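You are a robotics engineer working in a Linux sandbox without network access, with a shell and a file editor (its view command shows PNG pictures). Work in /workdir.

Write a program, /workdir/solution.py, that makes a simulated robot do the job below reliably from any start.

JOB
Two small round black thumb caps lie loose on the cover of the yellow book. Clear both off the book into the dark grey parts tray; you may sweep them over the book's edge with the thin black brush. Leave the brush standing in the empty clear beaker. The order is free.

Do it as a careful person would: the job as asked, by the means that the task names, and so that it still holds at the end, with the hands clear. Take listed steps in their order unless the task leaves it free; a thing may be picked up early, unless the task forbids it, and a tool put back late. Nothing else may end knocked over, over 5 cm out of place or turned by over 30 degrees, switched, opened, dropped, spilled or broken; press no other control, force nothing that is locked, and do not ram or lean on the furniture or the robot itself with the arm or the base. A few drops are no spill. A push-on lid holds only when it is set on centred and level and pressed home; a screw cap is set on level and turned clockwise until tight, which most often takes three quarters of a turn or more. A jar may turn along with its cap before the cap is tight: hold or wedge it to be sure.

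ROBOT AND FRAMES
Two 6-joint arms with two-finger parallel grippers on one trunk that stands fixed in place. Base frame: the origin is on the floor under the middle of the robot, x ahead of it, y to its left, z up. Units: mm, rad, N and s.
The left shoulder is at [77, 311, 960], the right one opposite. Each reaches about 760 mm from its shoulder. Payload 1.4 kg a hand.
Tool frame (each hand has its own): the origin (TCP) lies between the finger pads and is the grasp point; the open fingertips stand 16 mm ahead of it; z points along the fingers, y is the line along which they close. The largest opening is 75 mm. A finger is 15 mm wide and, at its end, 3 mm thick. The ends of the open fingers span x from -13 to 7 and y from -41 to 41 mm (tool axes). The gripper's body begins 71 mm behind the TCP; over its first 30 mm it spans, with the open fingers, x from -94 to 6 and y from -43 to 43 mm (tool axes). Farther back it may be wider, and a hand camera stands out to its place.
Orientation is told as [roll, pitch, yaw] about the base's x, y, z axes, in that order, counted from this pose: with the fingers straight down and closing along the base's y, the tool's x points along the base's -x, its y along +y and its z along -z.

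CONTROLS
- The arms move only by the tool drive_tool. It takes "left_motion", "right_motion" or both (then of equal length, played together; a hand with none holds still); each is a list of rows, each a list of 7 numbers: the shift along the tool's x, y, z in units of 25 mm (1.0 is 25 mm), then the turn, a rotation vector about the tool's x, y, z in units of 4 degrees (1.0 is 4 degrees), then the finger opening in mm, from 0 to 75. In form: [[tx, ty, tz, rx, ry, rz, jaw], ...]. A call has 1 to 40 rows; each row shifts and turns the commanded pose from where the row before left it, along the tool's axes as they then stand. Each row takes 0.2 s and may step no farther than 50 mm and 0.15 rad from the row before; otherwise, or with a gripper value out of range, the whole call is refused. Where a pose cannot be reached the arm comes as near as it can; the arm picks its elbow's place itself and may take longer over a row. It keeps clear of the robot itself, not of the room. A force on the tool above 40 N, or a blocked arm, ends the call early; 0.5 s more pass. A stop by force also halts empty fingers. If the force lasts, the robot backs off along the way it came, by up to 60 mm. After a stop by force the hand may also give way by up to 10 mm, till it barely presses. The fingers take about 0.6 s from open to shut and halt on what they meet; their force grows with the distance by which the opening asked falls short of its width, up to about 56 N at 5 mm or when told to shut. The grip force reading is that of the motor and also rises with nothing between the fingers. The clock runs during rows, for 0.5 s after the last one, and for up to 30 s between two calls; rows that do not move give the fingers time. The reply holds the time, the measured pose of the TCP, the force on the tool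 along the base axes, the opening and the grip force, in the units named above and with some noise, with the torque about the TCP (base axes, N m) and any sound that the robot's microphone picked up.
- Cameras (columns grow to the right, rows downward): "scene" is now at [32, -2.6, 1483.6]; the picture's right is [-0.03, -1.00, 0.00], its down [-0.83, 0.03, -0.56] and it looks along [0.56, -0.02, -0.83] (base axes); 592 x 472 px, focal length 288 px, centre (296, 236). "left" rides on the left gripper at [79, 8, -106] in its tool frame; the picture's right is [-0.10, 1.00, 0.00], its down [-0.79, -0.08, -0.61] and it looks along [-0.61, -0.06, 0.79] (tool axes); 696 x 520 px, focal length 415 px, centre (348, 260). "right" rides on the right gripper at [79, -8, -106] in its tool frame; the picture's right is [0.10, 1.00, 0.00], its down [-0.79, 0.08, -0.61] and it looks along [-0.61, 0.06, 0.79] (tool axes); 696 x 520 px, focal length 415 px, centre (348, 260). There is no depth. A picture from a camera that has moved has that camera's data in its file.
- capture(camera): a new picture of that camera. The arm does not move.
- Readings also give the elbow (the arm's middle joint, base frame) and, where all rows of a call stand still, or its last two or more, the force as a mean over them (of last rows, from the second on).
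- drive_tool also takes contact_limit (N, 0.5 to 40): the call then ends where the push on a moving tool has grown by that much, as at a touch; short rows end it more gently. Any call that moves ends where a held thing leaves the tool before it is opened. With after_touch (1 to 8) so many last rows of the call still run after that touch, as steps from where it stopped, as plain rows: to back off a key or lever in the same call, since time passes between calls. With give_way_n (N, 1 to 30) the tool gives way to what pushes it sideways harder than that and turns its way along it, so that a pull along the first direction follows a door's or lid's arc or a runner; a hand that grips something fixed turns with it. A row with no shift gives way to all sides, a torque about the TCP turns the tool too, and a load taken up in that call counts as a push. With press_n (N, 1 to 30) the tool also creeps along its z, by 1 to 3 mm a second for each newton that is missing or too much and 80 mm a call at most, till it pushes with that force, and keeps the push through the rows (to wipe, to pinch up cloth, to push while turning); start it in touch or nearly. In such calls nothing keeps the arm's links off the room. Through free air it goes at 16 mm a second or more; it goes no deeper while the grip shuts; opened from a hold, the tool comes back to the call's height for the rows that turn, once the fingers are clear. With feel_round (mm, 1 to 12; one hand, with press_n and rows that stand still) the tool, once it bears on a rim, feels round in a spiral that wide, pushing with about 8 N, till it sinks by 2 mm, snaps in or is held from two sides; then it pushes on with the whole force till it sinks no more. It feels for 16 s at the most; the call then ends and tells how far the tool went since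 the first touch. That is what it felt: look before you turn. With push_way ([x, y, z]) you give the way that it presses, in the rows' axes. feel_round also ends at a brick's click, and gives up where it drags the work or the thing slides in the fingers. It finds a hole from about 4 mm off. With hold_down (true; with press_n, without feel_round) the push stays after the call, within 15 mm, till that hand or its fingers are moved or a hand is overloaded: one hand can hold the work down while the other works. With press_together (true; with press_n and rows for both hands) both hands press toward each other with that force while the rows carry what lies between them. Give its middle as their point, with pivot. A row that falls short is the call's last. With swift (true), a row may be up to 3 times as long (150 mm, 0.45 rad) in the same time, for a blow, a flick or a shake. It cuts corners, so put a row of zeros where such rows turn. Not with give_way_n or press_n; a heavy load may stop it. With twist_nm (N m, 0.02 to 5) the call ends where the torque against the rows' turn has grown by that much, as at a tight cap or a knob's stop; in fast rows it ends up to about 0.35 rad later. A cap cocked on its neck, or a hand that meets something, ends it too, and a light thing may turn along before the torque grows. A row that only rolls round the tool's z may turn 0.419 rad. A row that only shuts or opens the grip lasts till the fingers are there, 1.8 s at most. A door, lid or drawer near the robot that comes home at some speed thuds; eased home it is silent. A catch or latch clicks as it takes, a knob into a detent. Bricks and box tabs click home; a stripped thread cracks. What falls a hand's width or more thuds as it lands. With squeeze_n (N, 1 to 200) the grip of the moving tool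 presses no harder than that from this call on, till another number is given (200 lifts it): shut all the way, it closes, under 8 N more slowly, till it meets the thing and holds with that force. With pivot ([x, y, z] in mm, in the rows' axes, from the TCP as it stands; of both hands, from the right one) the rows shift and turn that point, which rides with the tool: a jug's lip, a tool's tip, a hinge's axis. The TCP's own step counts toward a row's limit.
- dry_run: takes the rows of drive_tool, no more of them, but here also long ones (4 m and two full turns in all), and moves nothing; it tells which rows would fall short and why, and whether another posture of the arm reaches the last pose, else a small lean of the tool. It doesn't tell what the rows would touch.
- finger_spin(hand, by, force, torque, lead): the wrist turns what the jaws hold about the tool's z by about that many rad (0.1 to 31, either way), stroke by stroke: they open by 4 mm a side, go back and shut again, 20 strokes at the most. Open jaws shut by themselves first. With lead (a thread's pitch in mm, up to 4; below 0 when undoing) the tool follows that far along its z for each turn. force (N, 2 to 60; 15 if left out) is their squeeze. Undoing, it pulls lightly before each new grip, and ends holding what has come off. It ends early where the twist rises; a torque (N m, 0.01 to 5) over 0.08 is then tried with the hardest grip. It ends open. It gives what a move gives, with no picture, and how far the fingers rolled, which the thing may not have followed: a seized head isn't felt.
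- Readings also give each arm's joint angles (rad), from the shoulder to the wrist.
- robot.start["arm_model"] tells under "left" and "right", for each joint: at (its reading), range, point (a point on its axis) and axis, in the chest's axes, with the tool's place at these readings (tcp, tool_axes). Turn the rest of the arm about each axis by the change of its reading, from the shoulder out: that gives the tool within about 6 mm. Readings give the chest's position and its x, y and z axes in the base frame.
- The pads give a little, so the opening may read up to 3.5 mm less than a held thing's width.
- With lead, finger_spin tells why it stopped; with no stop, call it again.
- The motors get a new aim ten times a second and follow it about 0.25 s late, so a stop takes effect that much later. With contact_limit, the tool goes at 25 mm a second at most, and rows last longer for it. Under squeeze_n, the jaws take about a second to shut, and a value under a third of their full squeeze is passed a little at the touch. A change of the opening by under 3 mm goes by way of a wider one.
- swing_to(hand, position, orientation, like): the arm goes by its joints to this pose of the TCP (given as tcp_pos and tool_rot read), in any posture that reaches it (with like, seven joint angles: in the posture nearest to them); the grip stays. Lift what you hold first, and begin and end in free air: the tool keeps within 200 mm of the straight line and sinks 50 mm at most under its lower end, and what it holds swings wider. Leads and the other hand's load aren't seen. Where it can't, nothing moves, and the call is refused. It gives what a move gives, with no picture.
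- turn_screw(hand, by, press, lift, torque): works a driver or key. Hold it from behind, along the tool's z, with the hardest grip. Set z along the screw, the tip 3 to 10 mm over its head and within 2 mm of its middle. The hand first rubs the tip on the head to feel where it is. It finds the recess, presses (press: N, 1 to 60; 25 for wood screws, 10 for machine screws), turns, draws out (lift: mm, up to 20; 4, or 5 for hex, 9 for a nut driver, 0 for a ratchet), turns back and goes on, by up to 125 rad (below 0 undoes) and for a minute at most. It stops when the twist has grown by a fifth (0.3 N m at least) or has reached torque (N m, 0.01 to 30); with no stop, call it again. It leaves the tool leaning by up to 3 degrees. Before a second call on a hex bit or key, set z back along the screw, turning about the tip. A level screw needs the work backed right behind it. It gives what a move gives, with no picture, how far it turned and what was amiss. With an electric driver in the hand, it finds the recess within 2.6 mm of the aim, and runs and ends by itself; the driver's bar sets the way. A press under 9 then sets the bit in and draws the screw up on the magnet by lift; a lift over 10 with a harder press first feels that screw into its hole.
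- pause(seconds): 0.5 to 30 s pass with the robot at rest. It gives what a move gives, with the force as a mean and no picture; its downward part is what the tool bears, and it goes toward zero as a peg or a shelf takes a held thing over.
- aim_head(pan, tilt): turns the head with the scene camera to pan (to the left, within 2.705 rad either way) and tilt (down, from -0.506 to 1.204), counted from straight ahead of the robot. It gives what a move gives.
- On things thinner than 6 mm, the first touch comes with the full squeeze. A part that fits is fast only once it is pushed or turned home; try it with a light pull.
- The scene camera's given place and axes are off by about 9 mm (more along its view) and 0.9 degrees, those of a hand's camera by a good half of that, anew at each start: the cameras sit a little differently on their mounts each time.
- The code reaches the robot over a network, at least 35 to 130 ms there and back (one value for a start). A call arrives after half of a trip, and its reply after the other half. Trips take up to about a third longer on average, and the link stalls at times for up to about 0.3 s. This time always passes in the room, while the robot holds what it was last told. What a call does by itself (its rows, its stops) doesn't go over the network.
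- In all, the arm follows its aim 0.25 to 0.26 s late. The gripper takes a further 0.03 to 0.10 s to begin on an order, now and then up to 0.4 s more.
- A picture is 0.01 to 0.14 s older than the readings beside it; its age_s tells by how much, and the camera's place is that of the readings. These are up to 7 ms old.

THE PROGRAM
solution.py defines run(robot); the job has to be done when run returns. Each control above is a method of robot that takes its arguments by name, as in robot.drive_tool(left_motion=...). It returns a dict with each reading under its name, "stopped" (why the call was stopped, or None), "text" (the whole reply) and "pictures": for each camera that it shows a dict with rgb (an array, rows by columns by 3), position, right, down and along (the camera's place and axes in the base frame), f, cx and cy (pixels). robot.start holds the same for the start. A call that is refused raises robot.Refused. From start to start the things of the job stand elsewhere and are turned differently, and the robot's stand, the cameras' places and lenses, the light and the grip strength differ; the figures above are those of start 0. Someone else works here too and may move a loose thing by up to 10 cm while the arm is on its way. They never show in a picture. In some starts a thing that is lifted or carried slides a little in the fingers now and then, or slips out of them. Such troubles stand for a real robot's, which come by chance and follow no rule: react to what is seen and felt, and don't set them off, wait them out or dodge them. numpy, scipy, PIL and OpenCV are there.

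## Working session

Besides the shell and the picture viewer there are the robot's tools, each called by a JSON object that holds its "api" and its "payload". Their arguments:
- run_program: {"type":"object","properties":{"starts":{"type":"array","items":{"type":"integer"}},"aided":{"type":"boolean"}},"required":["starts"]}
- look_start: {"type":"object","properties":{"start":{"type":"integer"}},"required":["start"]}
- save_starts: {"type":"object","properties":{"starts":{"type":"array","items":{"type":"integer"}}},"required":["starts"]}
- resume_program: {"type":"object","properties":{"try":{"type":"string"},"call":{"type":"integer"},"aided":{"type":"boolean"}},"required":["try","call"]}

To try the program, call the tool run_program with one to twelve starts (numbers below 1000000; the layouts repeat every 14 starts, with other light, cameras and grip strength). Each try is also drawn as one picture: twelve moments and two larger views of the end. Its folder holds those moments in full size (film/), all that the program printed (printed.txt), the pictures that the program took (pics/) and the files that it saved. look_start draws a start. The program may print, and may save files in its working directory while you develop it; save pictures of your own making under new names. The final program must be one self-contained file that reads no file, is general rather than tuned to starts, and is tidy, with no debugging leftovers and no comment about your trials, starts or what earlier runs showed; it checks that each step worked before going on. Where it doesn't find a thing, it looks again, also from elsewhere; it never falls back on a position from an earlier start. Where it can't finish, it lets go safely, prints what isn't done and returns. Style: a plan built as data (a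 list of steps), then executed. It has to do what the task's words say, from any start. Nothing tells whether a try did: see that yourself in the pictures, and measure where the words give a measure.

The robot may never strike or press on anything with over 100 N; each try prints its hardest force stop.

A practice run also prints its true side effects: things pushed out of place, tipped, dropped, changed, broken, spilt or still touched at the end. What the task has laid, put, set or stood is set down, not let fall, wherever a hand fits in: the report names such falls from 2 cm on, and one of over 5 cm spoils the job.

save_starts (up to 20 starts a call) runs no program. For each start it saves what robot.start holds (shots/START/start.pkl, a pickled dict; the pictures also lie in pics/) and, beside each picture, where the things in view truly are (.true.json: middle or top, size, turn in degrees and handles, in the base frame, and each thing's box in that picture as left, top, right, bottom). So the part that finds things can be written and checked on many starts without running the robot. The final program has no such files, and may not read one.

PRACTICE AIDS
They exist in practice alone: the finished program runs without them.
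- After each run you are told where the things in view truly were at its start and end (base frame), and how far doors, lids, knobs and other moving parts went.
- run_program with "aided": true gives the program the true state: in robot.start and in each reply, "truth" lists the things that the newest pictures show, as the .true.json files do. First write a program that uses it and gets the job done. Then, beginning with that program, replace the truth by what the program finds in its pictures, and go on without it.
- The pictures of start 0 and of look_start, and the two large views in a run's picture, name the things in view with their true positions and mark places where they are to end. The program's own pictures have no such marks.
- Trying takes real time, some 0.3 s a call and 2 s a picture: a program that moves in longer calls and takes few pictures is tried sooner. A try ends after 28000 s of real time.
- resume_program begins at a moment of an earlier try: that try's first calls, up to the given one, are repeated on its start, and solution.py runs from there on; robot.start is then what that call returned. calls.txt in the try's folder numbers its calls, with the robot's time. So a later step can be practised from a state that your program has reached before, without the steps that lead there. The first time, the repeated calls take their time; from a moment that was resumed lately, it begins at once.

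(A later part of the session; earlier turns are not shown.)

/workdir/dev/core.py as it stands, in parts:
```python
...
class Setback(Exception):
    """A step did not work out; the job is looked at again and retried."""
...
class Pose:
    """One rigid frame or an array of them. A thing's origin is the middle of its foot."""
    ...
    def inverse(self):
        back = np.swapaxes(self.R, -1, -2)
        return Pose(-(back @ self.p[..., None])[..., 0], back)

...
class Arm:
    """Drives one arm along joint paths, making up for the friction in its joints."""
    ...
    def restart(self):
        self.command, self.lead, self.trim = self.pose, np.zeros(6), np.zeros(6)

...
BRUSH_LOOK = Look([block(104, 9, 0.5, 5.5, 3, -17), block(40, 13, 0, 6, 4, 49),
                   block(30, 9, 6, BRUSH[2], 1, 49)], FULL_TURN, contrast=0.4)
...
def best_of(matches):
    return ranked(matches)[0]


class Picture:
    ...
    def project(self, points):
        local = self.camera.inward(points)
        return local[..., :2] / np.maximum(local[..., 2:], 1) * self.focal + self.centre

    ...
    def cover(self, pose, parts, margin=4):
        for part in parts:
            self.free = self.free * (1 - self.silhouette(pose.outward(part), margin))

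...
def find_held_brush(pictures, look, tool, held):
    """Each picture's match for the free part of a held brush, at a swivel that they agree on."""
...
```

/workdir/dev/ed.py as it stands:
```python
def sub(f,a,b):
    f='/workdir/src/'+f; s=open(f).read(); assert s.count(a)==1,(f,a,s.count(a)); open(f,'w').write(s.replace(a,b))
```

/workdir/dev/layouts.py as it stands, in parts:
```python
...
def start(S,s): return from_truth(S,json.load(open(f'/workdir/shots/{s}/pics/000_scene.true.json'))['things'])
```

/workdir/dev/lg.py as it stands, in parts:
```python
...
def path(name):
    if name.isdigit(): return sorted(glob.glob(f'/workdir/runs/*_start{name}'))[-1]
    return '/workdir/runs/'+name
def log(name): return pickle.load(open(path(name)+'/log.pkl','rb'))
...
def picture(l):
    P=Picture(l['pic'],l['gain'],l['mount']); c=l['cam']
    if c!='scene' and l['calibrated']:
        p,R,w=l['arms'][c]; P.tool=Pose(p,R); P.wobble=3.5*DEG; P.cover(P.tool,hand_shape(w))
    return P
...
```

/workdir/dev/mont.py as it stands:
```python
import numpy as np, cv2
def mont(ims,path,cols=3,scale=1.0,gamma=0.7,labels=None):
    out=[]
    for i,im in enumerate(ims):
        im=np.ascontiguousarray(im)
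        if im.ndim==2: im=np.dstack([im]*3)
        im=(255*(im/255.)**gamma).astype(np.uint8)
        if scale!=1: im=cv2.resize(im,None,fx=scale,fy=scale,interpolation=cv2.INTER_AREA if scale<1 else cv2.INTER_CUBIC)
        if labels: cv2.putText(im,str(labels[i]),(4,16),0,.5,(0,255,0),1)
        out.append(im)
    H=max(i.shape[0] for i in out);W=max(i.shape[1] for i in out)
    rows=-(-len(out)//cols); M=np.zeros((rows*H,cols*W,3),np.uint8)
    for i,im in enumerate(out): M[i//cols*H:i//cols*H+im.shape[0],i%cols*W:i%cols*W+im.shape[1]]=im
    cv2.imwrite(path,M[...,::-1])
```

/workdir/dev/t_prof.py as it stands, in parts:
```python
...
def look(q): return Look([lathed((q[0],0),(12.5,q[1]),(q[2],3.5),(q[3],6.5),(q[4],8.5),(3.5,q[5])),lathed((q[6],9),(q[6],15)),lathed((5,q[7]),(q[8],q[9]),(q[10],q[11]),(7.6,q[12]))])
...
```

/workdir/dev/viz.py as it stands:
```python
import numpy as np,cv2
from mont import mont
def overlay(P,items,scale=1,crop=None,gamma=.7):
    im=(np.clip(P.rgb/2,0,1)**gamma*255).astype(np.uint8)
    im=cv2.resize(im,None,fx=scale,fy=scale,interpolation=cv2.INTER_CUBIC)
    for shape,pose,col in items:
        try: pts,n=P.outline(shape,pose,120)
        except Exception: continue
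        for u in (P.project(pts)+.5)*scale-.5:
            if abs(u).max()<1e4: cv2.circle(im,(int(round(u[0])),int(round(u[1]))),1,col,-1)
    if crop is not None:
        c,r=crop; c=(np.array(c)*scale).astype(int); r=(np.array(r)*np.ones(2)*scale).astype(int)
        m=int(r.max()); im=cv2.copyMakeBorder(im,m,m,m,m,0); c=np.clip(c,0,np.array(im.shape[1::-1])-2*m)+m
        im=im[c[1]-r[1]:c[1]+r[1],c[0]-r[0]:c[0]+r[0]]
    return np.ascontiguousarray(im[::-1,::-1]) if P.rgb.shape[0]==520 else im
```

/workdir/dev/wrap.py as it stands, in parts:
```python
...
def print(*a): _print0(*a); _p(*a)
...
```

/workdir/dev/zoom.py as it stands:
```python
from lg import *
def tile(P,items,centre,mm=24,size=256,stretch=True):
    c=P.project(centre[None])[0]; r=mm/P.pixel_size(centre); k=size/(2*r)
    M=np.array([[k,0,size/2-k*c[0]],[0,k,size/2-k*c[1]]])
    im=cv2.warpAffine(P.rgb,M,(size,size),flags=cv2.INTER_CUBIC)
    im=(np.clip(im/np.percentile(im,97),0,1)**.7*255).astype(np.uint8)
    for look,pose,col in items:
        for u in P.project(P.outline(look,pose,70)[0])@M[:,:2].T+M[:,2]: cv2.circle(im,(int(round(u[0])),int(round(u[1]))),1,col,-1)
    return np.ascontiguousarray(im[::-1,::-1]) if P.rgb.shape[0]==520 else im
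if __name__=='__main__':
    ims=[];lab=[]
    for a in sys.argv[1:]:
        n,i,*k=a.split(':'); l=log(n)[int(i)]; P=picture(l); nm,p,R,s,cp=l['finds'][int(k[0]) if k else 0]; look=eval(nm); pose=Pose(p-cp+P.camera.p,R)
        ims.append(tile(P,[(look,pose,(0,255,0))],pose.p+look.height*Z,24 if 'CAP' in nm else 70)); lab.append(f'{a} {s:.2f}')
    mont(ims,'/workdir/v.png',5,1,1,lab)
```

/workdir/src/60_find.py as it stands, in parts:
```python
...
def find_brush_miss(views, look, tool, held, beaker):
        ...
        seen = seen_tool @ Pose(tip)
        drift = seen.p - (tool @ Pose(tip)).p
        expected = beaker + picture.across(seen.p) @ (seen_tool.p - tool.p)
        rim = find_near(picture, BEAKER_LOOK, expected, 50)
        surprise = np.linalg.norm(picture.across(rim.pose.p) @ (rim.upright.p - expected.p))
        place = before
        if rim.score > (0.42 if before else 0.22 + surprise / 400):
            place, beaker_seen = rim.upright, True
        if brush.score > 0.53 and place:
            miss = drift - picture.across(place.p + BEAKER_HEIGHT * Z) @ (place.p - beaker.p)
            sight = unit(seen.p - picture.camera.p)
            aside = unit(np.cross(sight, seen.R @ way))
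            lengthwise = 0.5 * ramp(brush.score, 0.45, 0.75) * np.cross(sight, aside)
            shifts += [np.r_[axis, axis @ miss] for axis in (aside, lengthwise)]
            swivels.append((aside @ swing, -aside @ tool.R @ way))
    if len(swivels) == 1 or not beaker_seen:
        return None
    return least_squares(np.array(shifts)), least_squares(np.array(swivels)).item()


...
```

```bash
cd /workdir && cat > dev/v48.py <<'E'
from lg import *
ims=[]; lab=[]
for a in sys.argv[1:]:
    n,i=a.split(':'); i=int(i); L=log(n)
    l=L[i]; h,t,c=l['grip']; held=Pose(*t).inverse()@Pose(*c); tool=Pose(*l['arms'][h][:2])
    Ps=[picture(l),picture(L[i+1])]; ms=find_held_brush(Ps,BRUSH_LOOK,tool,held)
    for P,m,r,z in zip(Ps,ms,(45,135),(4,4/3)):
        c=P.project((tool@held).p[None]-20*Z)[0]
        ims+= [overlay(P,[(m.look,m.pose,(0,255,0))],z,(c,r))]; lab+=[f'{a} {m.score:.2f}']
mont(ims,'/workdir/v.png',4,1,1,lab)
E
./py dev/tr.py 33 28 60 | cut -c1-170; ./py dev/v48.py 48:34 48:40 48:42 33:36 33:43 33:47
```

```text
28 #99 set_cap_in l <646,66,764 585,84,814^4> T.59(630,75,761)
   [211s #102] release
29 #107 caps_in_tr l <646,66,764 609,73,764> T.76(636,83,762) IN1.00(608,72,762) IN1.00(647,66,762)
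   -> True
30 #110 survey s <> G.26(716,-250,742) b.85(607,-89,742) Bk.92 T.81(647,84,746) N.28
31 #112 survey s <> G.32(774,76,790)
32 #114 survey r <> G.52(716,-256,752)
33 #116 brush_in_b s <598,-94,758^0> G.17(725,-252,728)
34 #118 take_brush r <598,-94,758^0> b.90(598,-87,752)
35 #120 take_brush r <598,-94,758^0> f.72(601,-93,757)
   width 12.9 right tool [ 586.9 -145.5  769.1] tilt 15 cost 4.0
36 #131 sight_brus s <705,-246,941^83>
37 #132 sight_brus l <705,-246,941^83> f.67(726,-237,922) G.15(721,-251,733) f.78(723,-224,944) G.79(706,-246,748)
   -> (array([4.6, 3.1, 4.1]), 5)
   Setback on the way to 'brush standing in the beaker': the brush is not seen over the beaker
   [288s #132] recover
   [288s #132] put_back
   [334s #154] release
38 #161 survey s <> G.32(776,76,789) b.86(613,-89,730) Bk.91 T.81(640,84,746) N.26
39 #163 survey r <> G.50(694,-257,763)
40 #165 brush_in_b s <602,-94,758^0> G.18(725,-252,729)
41 #167 take_brush r <602,-94,758^0> b.91(602,-87,752)
42 #169 take_brush r <602,-94,758^0> f.72(604,-96,745)
   width 12.9 right tool [ 589.9 -147.   769.8] tilt 15 cost 4.5
43 #181 sight_brus s <725,-277,936^87>
44 #182 sight_brus l <725,-277,936^87> f.69(709,-257,952) G.34(756,-271,679) f.72(727,-242,939) G.77(706,-248,748)
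   -> (array([ 8.8, -2.7, -4. ]), 5)
45 #184 sight_brus s <717,-276,940^87>
46 #185 sight_brus l <717,-276,940^87> f.64(701,-255,957) G.15(723,-252,731) f.68(727,-247,949) G.79(707,-248,748)
   -> (array([ 2.6, -4.8,  1.2]), 5)
47 #188 sight_brus s <711,-264,838^88>
48 #189 sight_brus l <711,-264,838^88> f.77(712,-250,842) G.18(705,-263,813) f.80(697,-226,856) G.63(705,-247,748)
   -> (array([-11.4,   2.2,   3.3]), 5)
   [424s #190] release
49 #197 survey s <> G.31(775,76,790) b.63(721,-274,793) Bk.91 T.81(640,85,747) N.25
50 #199 survey r <> G.49(706,-257,758) b.59(695,160,749)
51 #201 brush_in_b s <698,-272,815^116> G.23(692,-215,803) st.41(726,-221,806)
52 #203 brush_in_b r <698,-272,815^116> G.70(712,-249,753) st.87(734,-228,734)
53 #206 brush_in_b l <698,-272,815^116> G.43(767,-250,764) st.24(776,-297,773)
54 #209 survey s <> G.29(774,76,790) b.64(741,-284,773) Bk.92 T.81(639,84,748) N.25
55 #211 survey r <> G.48(713,-254,753) b.58(686,164,745)
56 #214 survey l <> b.44(602,242,736)
57 #217 survey s <> b.67(717,-269,796)
58 #219 take_brush r <698,-272,815^116> b.18(727,-311,784) rb0.16(760,-276,762) rb1.18(728,-313,786) rb2.18(792,-256,761)
   Setback on the way to 'brush standing in the beaker': the brush is not where it was
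   [550s #219] recover
59 #222 survey s <> G.33(664,-232,794) b.66(718,-268,796) Bk.92 T.83(631,83,763) N.29
60 #223 brush_in_b s <698,-272,815^116> G.33(671,-236,786) st.77(663,-215,808)
```

View /workdir/v.png

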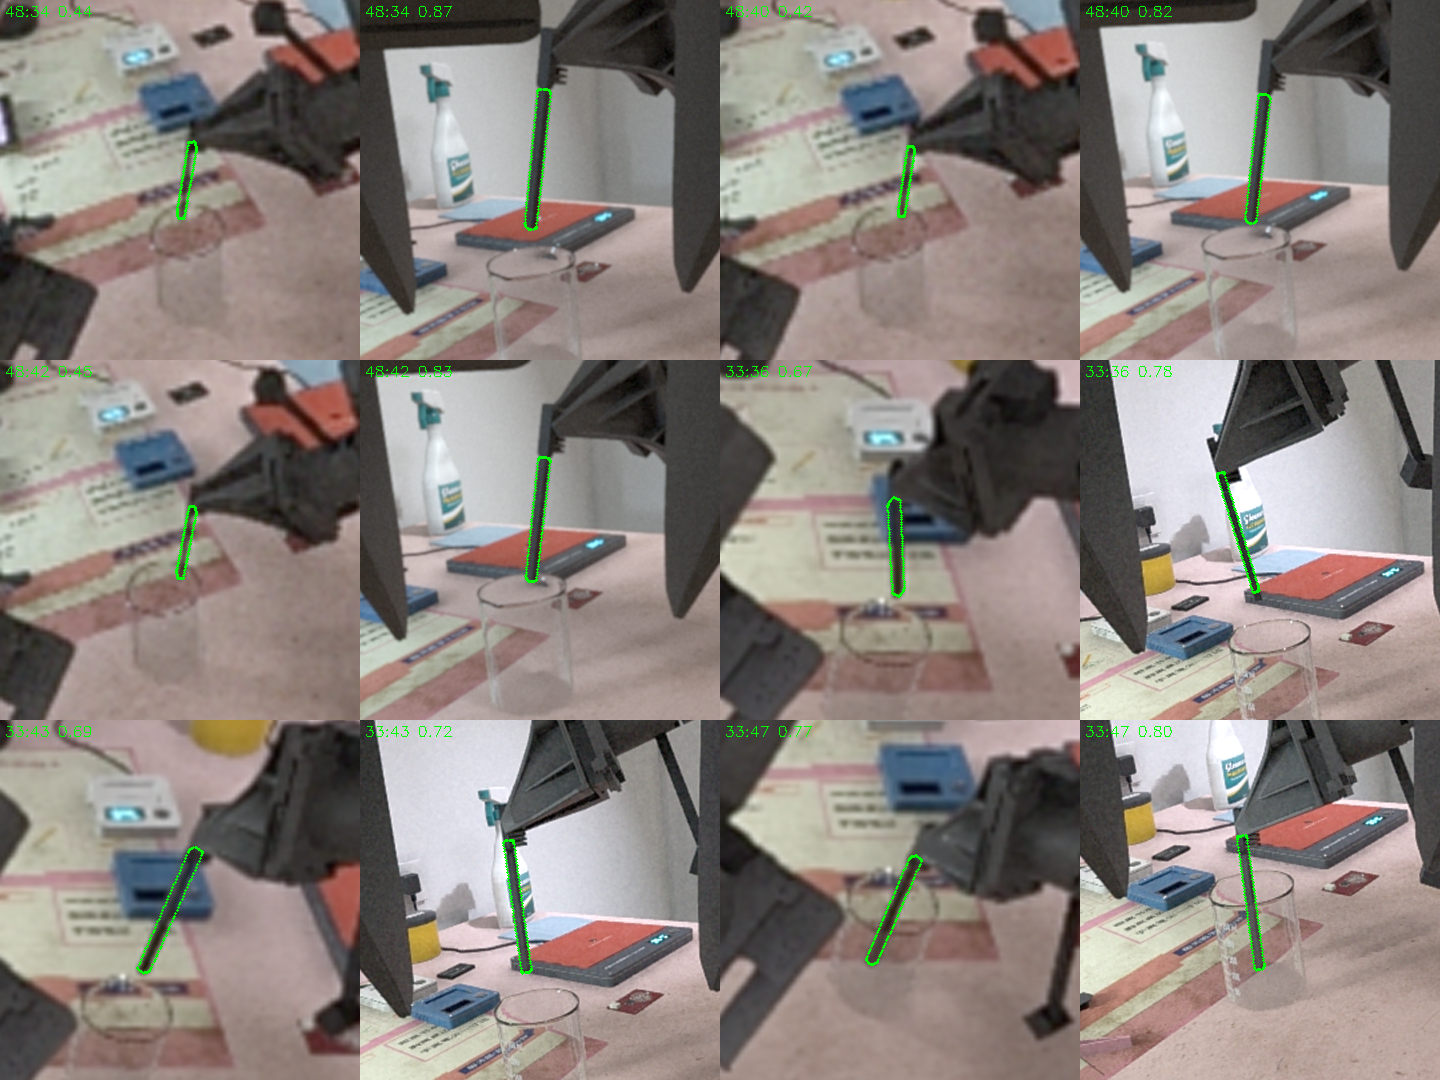

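```bash
cd /workdir && cat > dev/t_head.py <<'E'
from lg import *
from multiprocessing import Pool
def one(a):
    n,i=a; L=log(n); l=L[i]; h,t,c=l['grip']; held=Pose(*t).inverse()@Pose(*c); tool=Pose(*l['arms'][h][:2])
    Ps=[picture(l),picture(L[i+1])]; ms=find_held_brush(Ps,BRUSH_LOOK,tool,held)
    out=[]
    for k in (0,1):
        Q=[picture(l),picture(L[i+1])]
        Q[k].cover(ms[k].pose,ms[k].look.parts,3)
        out.append(find_held_brush(Q,BRUSH_LOOK,tool,held)[k].score)
    return ms[0].score,out[0],ms[1].score,out[1],f'{n}:{i}',round(tool.p[2])
if __name__=='__main__':
    jobs=[(os.path.basename(d),i) for pat in sys.argv[1:] for d in sorted(glob.glob('/workdir/runs/'+pat)) for i,l in enumerate(log(os.path.basename(d))) if l['tag']=='sight_brush' and l['cam']=='scene']
    r=sorted(Pool(2).map(one,jobs))
    for x in r[:24]: print('%.2f %.2f | %.2f %.2f %s %d'%x)
    print('false head',np.percentile([x[1] for x in r],[10,50,75,90,100])*100); print('false hand',np.percentile([x[3] for x in r],[10,50,75,90,100])*100)
    print('true head',np.percentile([x[0] for x in r],[0,10,25,50,90])*100); print('true hand',np.percentile([x[2] for x in r],[0,10,25,50,90])*100)
E
time ./py dev/t_head.py '016*' '022*' '031*' '024*' '021*'
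```

```text
0.26 0.12 | 0.78 0.19 022_start112:25 891
0.34 0.27 | 0.65 0.22 016_start45:21 991
0.34 0.17 | 0.88 0.32 022_start112:23 994
0.37 0.29 | 0.59 0.22 016_start45:19 999
0.42 0.21 | 0.82 0.17 031_start48:40 978
0.44 0.16 | 0.87 0.21 031_start48:34 998
0.44 0.18 | 0.79 0.18 031_start48:36 984
0.45 0.18 | 0.83 0.17 031_start48:42 968
0.45 0.16 | 0.88 0.20 031_start48:38 994
0.47 0.18 | 0.88 0.22 016_start48:20 997
0.48 0.15 | 0.87 0.23 021_start48:60 999
0.48 0.41 | 0.76 0.21 022_start115:26 1002
0.49 0.09 | 0.66 0.27 024_start305:61 880
0.50 0.36 | 0.76 0.19 021_start48:62 892
0.51 0.17 | 0.84 0.20 024_start112:36 994
0.51 0.17 | 0.86 0.16 031_start111:33 1003
0.52 0.24 | 0.78 0.21 031_start48:44 952
0.54 0.13 | 0.83 0.24 016_start45:23 886
0.55 0.09 | 0.85 0.20 024_start112:38 891
0.57 0.17 | 0.80 0.21 016_start48:22 896
0.61 0.17 | 0.83 0.18 016_start36:27 896
0.62 0.15 | 0.74 0.17 024_start305:59 982
0.64 0.25 | 0.79 0.22 021_start101:29 1002
0.64 0.28 | 0.68 0.28 031_start33:45 1000
false head [14.4 19.1 24.2 30.2 41.4]
false hand [17.2 20.9 23.7 27.9 42.9]
true head [25.9 46.5 63.3 74.4 85.4]
true hand [58.8 75.  77.9 80.5 87.8]
real	2m6.334s
user	3m56.857s
sys	0m8.677s
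```

```bash
cd /workdir && ./py - <<'E'
from ed import sub
sub('60_find.py', "        if brush.score > 0.53 and place:\n", "        if brush.score > 0.4 and place:\n")
sub('60_find.py', "    if len(swivels) == 1 or not beaker_seen:\n", "    if len(swivels) == 1 or not beaker_seen or best_of(matches).score < 0.53:\n")
E
./mk; ./py dev/t_miss.py '016*' '022*' '031*' '021*' '024_start112'; ./py dev/lg.py 031_start33 51 52 53 crop=110 zoom=2 scale=1
```

```text
82 median 3.2251404905378944
33:19 true [-1.  9.  6.] err [ 6. -1. -5.] sw -3
112:36 true [ 5.  1. -1.] err [-5.  4.  4.] sw 1
33:45 true [  5. -12.  -1.] err [-2.  7.  2.] sw 5
48:55 true [ 1. -5.  5.] err [-4.  6. -2.] sw -1
111:22 true [29. 59. 20.] err [ 5. -6. -3.] sw 20
48:42 true [  6. -21. -33.] err [-8.  6.  9.] sw 2
33:43 true [ 14. -12.  -4.] err [-5.  9. -0.] sw 5
33:36 true [ 8. -7. -1.] err [-4. 10.  5.] sw 5
48:44 true [ 10. -25. -44.] err [-14.   9.  12.] sw 2
33:47 true [ 2. -7. -1.] err [-14.  10.   5.] sw 5
```

View /workdir/v.png

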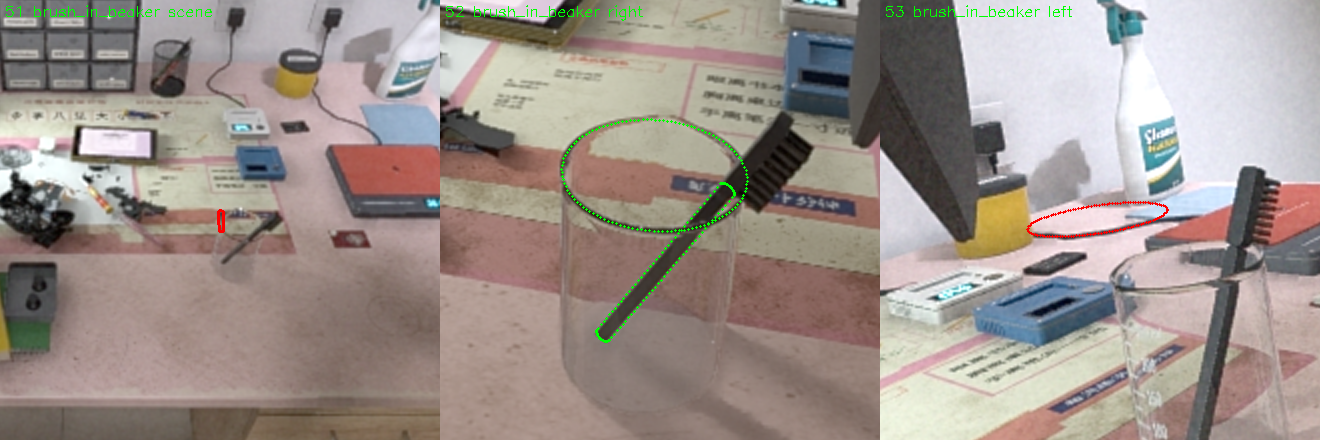

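```bash
cd /workdir && cat > dev/x_stop.py <<'E'

_drive0 = Arm.drive
_S = dict(rng=None, cap=0, brush=0)
def _drive(self, poses, **o):
    if _S['rng'] is None:
        _S['rng'] = np.random.default_rng(int(abs(self.robot.start['left_tcp_pos'][0] * 1000 + self.robot.start['right_tcp_pos'][1] * 10)))
    names = [f.name for f in _tb.extract_stack()]
    kind = 'cap' if {'take_cap', 'set_cap_in_tray'} & set(names) else 'brush' if {'take_brush', 'stand_brush_in_beaker'} & set(names) else None
    p = 0.3 if 'grasp' in names or 'release' in names else 0.2 if 'stand_brush_in_beaker' in names and 'line_up_brush' not in names else 0.05 if {'set_cap_in_tray', 'line_up_brush'} & set(names) else 0.02
    if kind and _S[kind] < 3 and _S['rng'].random() < p:
        _S[kind] += 1
        _drive0(self, poses[:_S['rng'].integers(1, len(poses) + 1)], **o)
        self.restart()
        raise Setback('INJECTED ' + '/'.join(n for n in names[names.index('carry_out') + 1:-1] if n != 'w'))
    return _drive0(self, poses, **o)
Arm.drive = _drive
E
./mkdev dev/x_stop.py
```

```text
(no output)
```

{"api": "run_program", "payload": {"starts": [407,48,30,31,32,34,36,38], "aided": true}}

```text
start 407: the program ran to its end; ended at 661 s after 292 calls; force stops 0; side effects: none; picture: runs/032_start407/film.png
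truly, at the start (base frame, mm): thumb cap middle [636.0, 226.0, 794.0], turned 77.0 degrees; grey parts tray top [630.0, 76.0, 764.0], turned 0.0 degrees; thumb cap middle [585.0, 133.0, 794.0], turned 49.0 degrees; antistatic brush middle [532.0, -89.0, 758.0], turned -157.0 degrees; lab beaker middle [638.0, -256.0, 797.0], turned -98.0 degrees; parts tray middle [630.0, 76.0, 771.0], turned 0.0 degrees; paperback middle [584.0, 174.0, 774.0], turned 170.0 degrees; notebook middle [600.0, 150.0, 756.0], turned 0.0 degrees
truly, at the end (base frame, mm): thumb cap middle [607.0, 73.0, 773.0], turned 66.0 degrees; grey parts tray top [631.0, 76.0, 764.0], turned 0.0 degrees; thumb cap middle [647.0, 65.0, 773.0], turned 43.0 degrees; antistatic brush middle [625.0, -275.0, 816.0], turned -136.0 degrees; beaker top [638.0, -258.0, 754.0], turned -98.0 degrees
truly, parts that move: thumb stick turns from 0 (shut) to 20 (open) degrees: -0 at the start, -0 to -0 on the way, -0 at the end; ribbon cable turns from 0 (shut) to 50 (open) degrees: 0.1 at the start, 0.1 to 0.1 on the way, 0.1 at the end; ribbon loop turns from 0 (shut) to 50 (open) degrees: -0 at the start, -0 to -0 on the way, -0 at the end; tweezer leg turns from 0 (shut) to 4 (open) degrees: -0 at the start, -0 to -0 on the way, -0 at the end; thumb stick turns from 0 (shut) to 20 (open) degrees: -0 at the start, -0 to -0 on the way, -0 at the end; thumb stick turns from 0 (shut) to 20 (open) degrees: -0 at the start, -0 to -0 on the way, -0 at the end; flex contact pad turns from 0 (shut) to 50 (open) degrees: 1.5 at the start, 1.5 to 1.5 on the way, 1.5 at the end; flex tail turns from 0 (shut) to 50 (open) degrees: -0 at the start, -0 to -0 on the way, -0 at the end
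Setback on the way to 'both thumb caps in the tray': INJECTED take_cap/grasp/set_fingers
Setback on the way to 'both thumb caps in the tray': INJECTED set_cap_in_tray/release/set_fingers
Setback on the way to 'both thumb caps in the tray': the cap is not where it was
Setback on the way to 'both thumb caps in the tray': INJECTED take_cap/grasp/lift_off/slide/follow
Setback on the way to 'brush standing in the beaker': INJECTED stand_brush_in_beaker/slide/follow
Setback on the way to 'brush standing in the beaker': INJECTED take_brush/grasp/lift_off/slide/follow
Setback on the way to 'brush standing in the beaker': INJECTED take_brush/grasp/set_fingers
Done: cameras calibrated
Done: head camera in line with the hands
Done: both thumb caps in the tray
Done: brush standing in the beaker
Done: hands clear

start 48: the program ran to its end; ended at 589 s after 250 calls; force stops 0; side effects: none; picture: runs/032_start48/film.png
truly, at the start (base frame, mm): thumb cap middle [573.0, 162.0, 794.0], turned 26.0 degrees; grey parts tray top [630.0, 76.0, 764.0], turned 0.0 degrees; thumb cap middle [610.0, 208.0, 794.0], turned 90.0 degrees; antistatic brush middle [506.0, -134.0, 758.0], turned -105.0 degrees; beaker top [674.0, -256.0, 754.0], turned -78.0 degrees; lab beaker middle [674.0, -254.0, 797.0], turned -78.0 degrees; parts tray middle [630.0, 76.0, 771.0], turned 0.0 degrees
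truly, at the end (base frame, mm): thumb cap middle [646.0, 73.0, 773.0], turned 19.0 degrees; grey parts tray top [630.0, 76.0, 764.0], turned 0.0 degrees; thumb cap middle [605.0, 72.0, 773.0], turned 78.0 degrees; antistatic brush middle [658.0, -267.0, 815.0], turned -152.0 degrees; beaker top [674.0, -256.0, 754.0], turned -78.0 degrees
truly, parts that move: thumb stick turns from 0 (shut) to 20 (open) degrees: -0 at the start, -0 to -0 on the way, -0 at the end; ribbon cable turns from 0 (shut) to 50 (open) degrees: 0.1 at the start, 0.1 to 0.1 on the way, 0.1 at the end; tweezer leg turns from 0 (shut) to 4 (open) degrees: -0 at the start, -0 to -0 on the way, -0 at the end; ribbon loop turns from 0 (shut) to 50 (open) degrees: -0 at the start, -0 to -0 on the way, -0 at the end; flex contact pad turns from 0 (shut) to 50 (open) degrees: 1.5 at the start, 1.5 to 1.5 on the way, 1.5 at the end; flex tail turns from 0 (shut) to 50 (open) degrees: -0 at the start, -0 to -0 on the way, -0 at the end; thumb stick turns from 0 (shut) to 20 (open) degrees: -0 at the start, -0 to -0 on the way, -0 at the end; thumb stick turns from 0 (shut) to 20 (open) degrees: -0 at the start, -0 to -0 on the way, -0 at the end
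Setback on the way to 'both thumb caps in the tray': INJECTED set_cap_in_tray/settle/slide/follow
Setback on the way to 'both thumb caps in the tray': INJECTED set_cap_in_tray/release/set_fingers
Setback on the way to 'both thumb caps in the tray': INJECTED set_cap_in_tray/release/slide/follow
Setback on the way to 'brush standing in the beaker': INJECTED take_brush/settle/slide/follow
Setback on the way to 'brush standing in the beaker': INJECTED take_brush/grasp/lift_off/slide/follow
Setback on the way to 'brush standing in the beaker': INJECTED stand_brush_in_beaker/line_up_brush/settle/slide/follow
Done: cameras calibrated
Done: head camera in line with the hands
Done: both thumb caps in the tray
Done: brush standing in the beaker
Done: hands clear

start 30: the program ran to its end; ended at 459 s after 191 calls; force stops 0; side effects: none; picture: runs/032_start30/film.png
truly, at the start (base frame, mm): thumb cap middle [622.0, 102.0, 794.0], turned 179.0 degrees; grey parts tray top [680.0, 27.0, 764.0], turned 0.0 degrees; thumb cap middle [593.0, 148.0, 794.0], turned -34.0 degrees; antistatic brush middle [671.0, -112.0, 758.0], turned 174.0 degrees; beaker top [618.0, -259.0, 754.0], turned -179.0 degrees; paperback middle [634.0, 124.0, 774.0], turned 170.0 degrees; notebook middle [650.0, 100.0, 756.0], turned 0.0 degrees; lab beaker middle [620.0, -259.0, 797.0], turned -179.0 degrees; parts tray middle [680.0, 27.0, 771.0], turned 0.0 degrees
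truly, at the end (base frame, mm): thumb cap middle [676.0, 20.0, 773.0], turned -166.0 degrees; grey parts tray top [681.0, 27.0, 764.0], turned 0.0 degrees; thumb cap middle [648.0, 36.0, 773.0], turned -25.0 degrees; antistatic brush middle [611.0, -277.0, 815.0], turned -120.0 degrees; beaker top [618.0, -259.0, 754.0], turned -180.0 degrees; lab beaker middle [620.0, -259.0, 797.0], turned -180.0 degrees
truly, parts that move: thumb stick turns from 0 (shut) to 20 (open) degrees: -0 at the start, -0 to -0 on the way, -0 at the end; tweezer leg turns from 0 (shut) to 4 (open) degrees: -0 at the start, -0 to -0 on the way, -0 at the end; ribbon loop turns from 0 (shut) to 50 (open) degrees: -0 at the start, -0 to -0 on the way, -0 at the end; thumb stick turns from 0 (shut) to 20 (open) degrees: -0 at the start, -0 to -0 on the way, -0 at the end; thumb stick turns from 0 (shut) to 20 (open) degrees: -0 at the start, -0 to -0 on the way, -0 at the end; ribbon cable turns from 0 (shut) to 50 (open) degrees: 0.1 at the start, 0.1 to 0.1 on the way, 0.1 at the end; flex contact pad turns from 0 (shut) to 50 (open) degrees: 1.5 at the start, 1.5 to 1.5 on the way, 1.5 at the end; flex tail turns from 0 (shut) to 50 (open) degrees: -0 at the start, -0 to -0 on the way, -0 at the end
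Setback on the way to 'both thumb caps in the tray': INJECTED take_cap/settle/slide/follow
Setback on the way to 'both thumb caps in the tray': INJECTED take_cap/grasp/set_fingers
Setback on the way to 'brush standing in the beaker': INJECTED take_brush/grasp/set_fingers
Setback on the way to 'brush standing in the beaker': INJECTED take_brush/grasp/lift_off/slide/follow
Done: cameras calibrated
Done: head camera in line with the hands
Done: both thumb caps in the tray
Done: brush standing in the beaker
Done: hands clear

start 31: the program ran to its end; ended at 419 s after 177 calls; force stops 0; side effects: none; picture: runs/032_start31/film.png
truly, at the start (base frame, mm): thumb cap middle [601.0, 156.0, 794.0], turned 17.0 degrees; grey parts tray top [630.0, 27.0, 764.0], turned 0.0 degrees; thumb cap middle [646.0, 124.0, 794.0], turned -85.0 degrees; antistatic brush middle [517.0, -214.0, 758.0], turned 140.0 degrees; beaker top [667.0, -104.0, 754.0], turned -87.0 degrees; lab beaker middle [667.0, -102.0, 797.0], turned -87.0 degrees; parts tray middle [630.0, 27.0, 771.0], turned 0.0 degrees; paperback middle [584.0, 124.0, 774.0], turned 169.0 degrees; notebook middle [600.0, 100.0, 756.0], turned 0.0 degrees
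truly, at the end (base frame, mm): thumb cap middle [608.0, 24.0, 773.0], turned 14.0 degrees; grey parts tray top [630.0, 27.0, 764.0], turned 0.0 degrees; thumb cap middle [646.0, 9.0, 773.0], turned -65.0 degrees; antistatic brush middle [658.0, -125.0, 816.0], turned -147.0 degrees; beaker top [667.0, -104.0, 754.0], turned -87.0 degrees
truly, parts that move: thumb stick turns from 0 (shut) to 20 (open) degrees: -0 at the start, -0 to -0 on the way, -0 at the end; tweezer leg turns from 0 (shut) to 4 (open) degrees: -0 at the start, -0 to -0 on the way, -0 at the end; thumb stick turns from 0 (shut) to 20 (open) degrees: -0 at the start, -0 to -0 on the way, -0 at the end; thumb stick turns from 0 (shut) to 20 (open) degrees: -0 at the start, -0 to -0 on the way, -0 at the end; ribbon cable turns from 0 (shut) to 50 (open) degrees: 0.1 at the start, 0.1 to 0.1 on the way, 0.1 at the end; ribbon loop turns from 0 (shut) to 50 (open) degrees: -0 at the start, -0 to -0 on the way, -0 at the end; flex contact pad turns from 0 (shut) to 50 (open) degrees: 1.5 at the start, 1.5 to 1.5 on the way, 1.5 at the end; swivel cap turns from 0 (shut) to 360 (open) degrees: -0 at the start, -0 to -0 on the way, -0 at the end
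Setback on the way to 'both thumb caps in the tray': INJECTED take_cap/grasp/set_fingers
Setback on the way to 'both thumb caps in the tray': INJECTED take_cap/grasp/set_fingers
Setback on the way to 'brush standing in the beaker': INJECTED take_brush/touch_down/slide/follow
Setback on the way to 'brush standing in the beaker': stopped in row 13 (right hand): the held thing left the tool; the commanded pose is now the measured one
Done: cameras calibrated
Done: head camera in line with the hands
Done: both thumb caps in the tray
Done: brush standing in the beaker
Done: hands clear

start 32: the program ran to its end; ended at 653 s after 293 calls; force stops 0; side effects: none; picture: runs/032_start32/film.png
truly, at the start (base frame, mm): thumb cap middle [573.0, 99.0, 794.0], turned 46.0 degrees; grey parts tray top [630.0, -24.0, 764.0], turned 0.0 degrees; thumb cap middle [636.0, 122.0, 794.0], turned 41.0 degrees; antistatic brush middle [479.0, -120.0, 758.0], turned 84.0 degrees; beaker top [665.0, -174.0, 754.0], turned -12.0 degrees; parts tray middle [630.0, -24.0, 771.0], turned 0.0 degrees; paperback middle [584.0, 74.0, 774.0], turned 167.0 degrees; lab beaker middle [663.0, -174.0, 797.0], turned -12.0 degrees; notebook middle [600.0, 50.0, 756.0], turned 0.0 degrees
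truly, at the end (base frame, mm): thumb cap middle [659.0, -24.0, 773.0], turned 33.0 degrees; grey parts tray top [631.0, -23.0, 764.0], turned 0.0 degrees; thumb cap middle [607.0, -24.0, 773.0], turned 48.0 degrees; antistatic brush middle [669.0, -173.0, 817.0], turned -3.0 degrees; beaker top [665.0, -174.0, 754.0], turned -12.0 degrees
truly, parts that move: thumb stick turns from 0 (shut) to 20 (open) degrees: -0 at the start, -0 to -0 on the way, -0 at the end; ribbon cable turns from 0 (shut) to 50 (open) degrees: 0.1 at the start, 0.1 to 0.1 on the way, 0.1 at the end; ribbon loop turns from 0 (shut) to 50 (open) degrees: -0 at the start, -0 to -0 on the way, -0 at the end; thumb stick turns from 0 (shut) to 20 (open) degrees: -0 at the start, -0 to -0 on the way, -0 at the end; flex contact pad turns from 0 (shut) to 50 (open) degrees: 1.5 at the start, 1.5 to 1.5 on the way, 1.5 at the end; swivel cap turns from 0 (shut) to 360 (open) degrees: -0 at the start, -0 to -0 on the way, -0 at the end; thumb stick turns from 0 (shut) to 20 (open) degrees: -0 at the start, -0 to -0 on the way, -0 at the end; tweezer leg turns from 0 (shut) to 4 (open) degrees: -0 at the start, -0 to -0 on the way, -0 at the end
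Setback on the way to 'both thumb caps in the tray': INJECTED take_cap/settle/slide/follow
Setback on the way to 'both thumb caps in the tray': INJECTED set_cap_in_tray/settle/slide/follow
Setback on the way to 'brush standing in the beaker': INJECTED stand_brush_in_beaker/settle/slide/follow
Setback on the way to 'brush standing in the beaker': INJECTED stand_brush_in_beaker/settle/slide/follow
Setback on the way to 'brush standing in the beaker': INJECTED take_brush/touch_down/slide/follow
Done: cameras calibrated
Done: head camera in line with the hands
Done: both thumb caps in the tray
Done: brush standing in the beaker
Done: hands clear

start 34: the program ran to its end; ended at 374 s after 148 calls; force stops 0; side effects: none; picture: runs/032_start34/film.png
truly, at the start (base frame, mm): thumb cap middle [573.0, 162.0, 794.0], turned 26.0 degrees; grey parts tray top [630.0, 76.0, 764.0], turned 0.0 degrees; thumb cap middle [610.0, 208.0, 794.0], turned 90.0 degrees; antistatic brush middle [506.0, -134.0, 758.0], turned -105.0 degrees; beaker top [674.0, -256.0, 754.0], turned -78.0 degrees; lab beaker middle [674.0, -254.0, 797.0], turned -78.0 degrees
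truly, at the end (base frame, mm): thumb cap middle [648.0, 70.0, 773.0], turned 18.0 degrees; grey parts tray top [631.0, 76.0, 764.0], turned 0.0 degrees; thumb cap middle [609.0, 74.0, 773.0], turned 78.0 degrees; antistatic brush middle [660.0, -272.0, 816.0], turned -148.0 degrees; beaker top [674.0, -256.0, 754.0], turned -78.0 degrees
truly, parts that move: thumb stick turns from 0 (shut) to 20 (open) degrees: -0 at the start, -0 to -0 on the way, -0 at the end; ribbon cable turns from 0 (shut) to 50 (open) degrees: 0.1 at the start, 0.1 to 0.1 on the way, 0.1 at the end; ribbon loop turns from 0 (shut) to 50 (open) degrees: -0 at the start, -0 to -0 on the way, -0 at the end; tweezer leg turns from 0 (shut) to 4 (open) degrees: -0 at the start, -0 to -0 on the way, -0 at the end; thumb stick turns from 0 (shut) to 20 (open) degrees: -0 at the start, -0 to -0 on the way, -0 at the end; thumb stick turns from 0 (shut) to 20 (open) degrees: -0 at the start, -0 to -0 on the way, -0 at the end; flex contact pad turns from 0 (shut) to 50 (open) degrees: 1.5 at the start, 1.5 to 1.5 on the way, 1.5 at the end; flex tail turns from 0 (shut) to 50 (open) degrees: -0 at the start, -0 to -0 on the way, -0 at the end
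Setback on the way to 'both thumb caps in the tray': INJECTED take_cap/grasp/set_fingers
Setback on the way to 'both thumb caps in the tray': INJECTED take_cap/grasp/set_fingers
Setback on the way to 'brush standing in the beaker': INJECTED take_brush/touch_down/slide/follow
Setback on the way to 'brush standing in the beaker': INJECTED stand_brush_in_beaker/release/set_fingers
Done: cameras calibrated
Done: head camera in line with the hands
Done: both thumb caps in the tray
Done: brush standing in the beaker
Done: hands clear

start 36: the program ran to its end; ended at 365 s after 149 calls; force stops 0; side effects: none; picture: runs/032_start36/film.png
truly, at the start (base frame, mm): thumb cap middle [465.0, 191.0, 794.0], turned -164.0 degrees; grey parts tray top [580.0, 76.0, 764.0], turned 0.0 degrees; thumb cap middle [590.0, 167.0, 794.0], turned -60.0 degrees; antistatic brush middle [492.0, -197.0, 758.0], turned 83.0 degrees; beaker top [577.0, -128.0, 754.0], turned 142.0 degrees; paperback middle [534.0, 174.0, 774.0], turned 170.0 degrees; notebook middle [550.0, 150.0, 756.0], turned 0.0 degrees; lab beaker middle [578.0, -129.0, 797.0], turned 142.0 degrees; parts tray middle [580.0, 76.0, 771.0], turned 0.0 degrees
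truly, at the end (base frame, mm): thumb cap middle [557.0, 73.0, 773.0], turned -172.0 degrees; grey parts tray top [580.0, 76.0, 764.0], turned 0.0 degrees; thumb cap middle [598.0, 63.0, 773.0], turned -70.0 degrees; antistatic brush middle [556.0, -130.0, 819.0], turned -28.0 degrees; beaker top [577.0, -128.0, 754.0], turned 142.0 degrees; paperback middle [534.0, 174.0, 774.0], turned 171.0 degrees
truly, parts that move: thumb stick turns from 0 (shut) to 20 (open) degrees: -0 at the start, -0 to -0 on the way, -0 at the end; ribbon cable turns from 0 (shut) to 50 (open) degrees: 0.1 at the start, 0.1 to 0.1 on the way, 0.1 at the end; ribbon loop turns from 0 (shut) to 50 (open) degrees: -0 at the start, -0 to -0 on the way, -0 at the end; tweezer leg turns from 0 (shut) to 4 (open) degrees: -0 at the start, -0 to -0 on the way, -0 at the end; flex contact pad turns from 0 (shut) to 50 (open) degrees: 1.5 at the start, 1.5 to 1.5 on the way, 1.5 at the end; thumb stick turns from 0 (shut) to 20 (open) degrees: -0 at the start, -0 to -0 on the way, -0 at the end; thumb stick turns from 0 (shut) to 20 (open) degrees: -0 at the start, -0 to -0 on the way, -0 at the end; flex tail turns from 0 (shut) to 50 (open) degrees: -0 at the start, -0 to -0 on the way, -0 at the end
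Setback on the way to 'both thumb caps in the tray': INJECTED set_cap_in_tray/release/set_fingers
Setback on the way to 'brush standing in the beaker': INJECTED take_brush/grasp/set_fingers
Setback on the way to 'brush standing in the beaker': INJECTED take_brush/grasp/set_fingers
Done: cameras calibrated
Done: head camera in line with the hands
Done: both thumb caps in the tray
Done: brush standing in the beaker
Done: hands clear

start 38: the program ran to its end; ended at 448 s after 191 calls; force stops 0; side effects: none; picture: runs/032_start38/film.png
truly, at the start (base frame, mm): thumb cap middle [500.0, 89.0, 794.0], turned 60.0 degrees; grey parts tray top [580.0, 26.0, 764.0], turned 0.0 degrees; thumb cap middle [570.0, 118.0, 794.0], turned 167.0 degrees; antistatic brush middle [476.0, -147.0, 758.0], turned 163.0 degrees; beaker top [595.0, -203.0, 754.0], turned -176.0 degrees; paperback middle [534.0, 124.0, 774.0], turned 172.0 degrees; notebook middle [550.0, 100.0, 756.0], turned 0.0 degrees; lab beaker middle [597.0, -203.0, 797.0], turned -176.0 degrees; parts tray middle [580.0, 26.0, 771.0], turned 0.0 degrees
truly, at the end (base frame, mm): thumb cap middle [598.0, 19.0, 773.0], turned 56.0 degrees; grey parts tray top [580.0, 26.0, 764.0], turned 0.0 degrees; thumb cap middle [559.0, 25.0, 773.0], turned 158.0 degrees; antistatic brush middle [582.0, -212.0, 817.0], turned 174.0 degrees; beaker top [595.0, -203.0, 754.0], turned -176.0 degrees
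truly, parts that move: thumb stick turns from 0 (shut) to 20 (open) degrees: -0 at the start, -0 to -0 on the way, -0 at the end; ribbon cable turns from 0 (shut) to 50 (open) degrees: 0.1 at the start, 0.1 to 0.1 on the way, 0.1 at the end; ribbon loop turns from 0 (shut) to 50 (open) degrees: -0 at the start, -0 to -0 on the way, -0 at the end; tweezer leg turns from 0 (shut) to 4 (open) degrees: -0 at the start, -0 to -0 on the way, -0 at the end; flex contact pad turns from 0 (shut) to 50 (open) degrees: 1.5 at the start, 1.5 to 1.5 on the way, 1.5 at the end; thumb stick turns from 0 (shut) to 20 (open) degrees: -0 at the start, -0 to -0 on the way, -0 at the end; thumb stick turns from 0 (shut) to 20 (open) degrees: -0 at the start, -0 to -0 on the way, -0 at the end; flex tail turns from 0 (shut) to 50 (open) degrees: -0 at the start, -0 to -0 on the way, -0 at the end
Setback on the way to 'both thumb caps in the tray': the cap is not where it was
Setback on the way to 'both thumb caps in the tray': INJECTED take_cap/grasp/set_fingers
Setback on the way to 'brush standing in the beaker': INJECTED take_brush/touch_down/slide/follow
Setback on the way to 'brush standing in the beaker': INJECTED take_brush/grasp/set_fingers
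Setback on the way to 'brush standing in the beaker': INJECTED take_brush/grasp/set_fingers
Done: cameras calibrated
Done: head camera in line with the hands
Done: both thumb caps in the tray
Done: brush standing in the beaker
Done: hands clear
```

```bash
cd /workdir && cat src/*.py > solution.py && cp solution.py solution_033.py && awk 'length>100' solution.py | wc -l && python3 -m pyflakes solution.py 2>&1 | head; md5sum solution.py
```

```text
0
python3.13: No module named pyflakes
b99a475254687b97fb0a471795c734d9  solution.py
```

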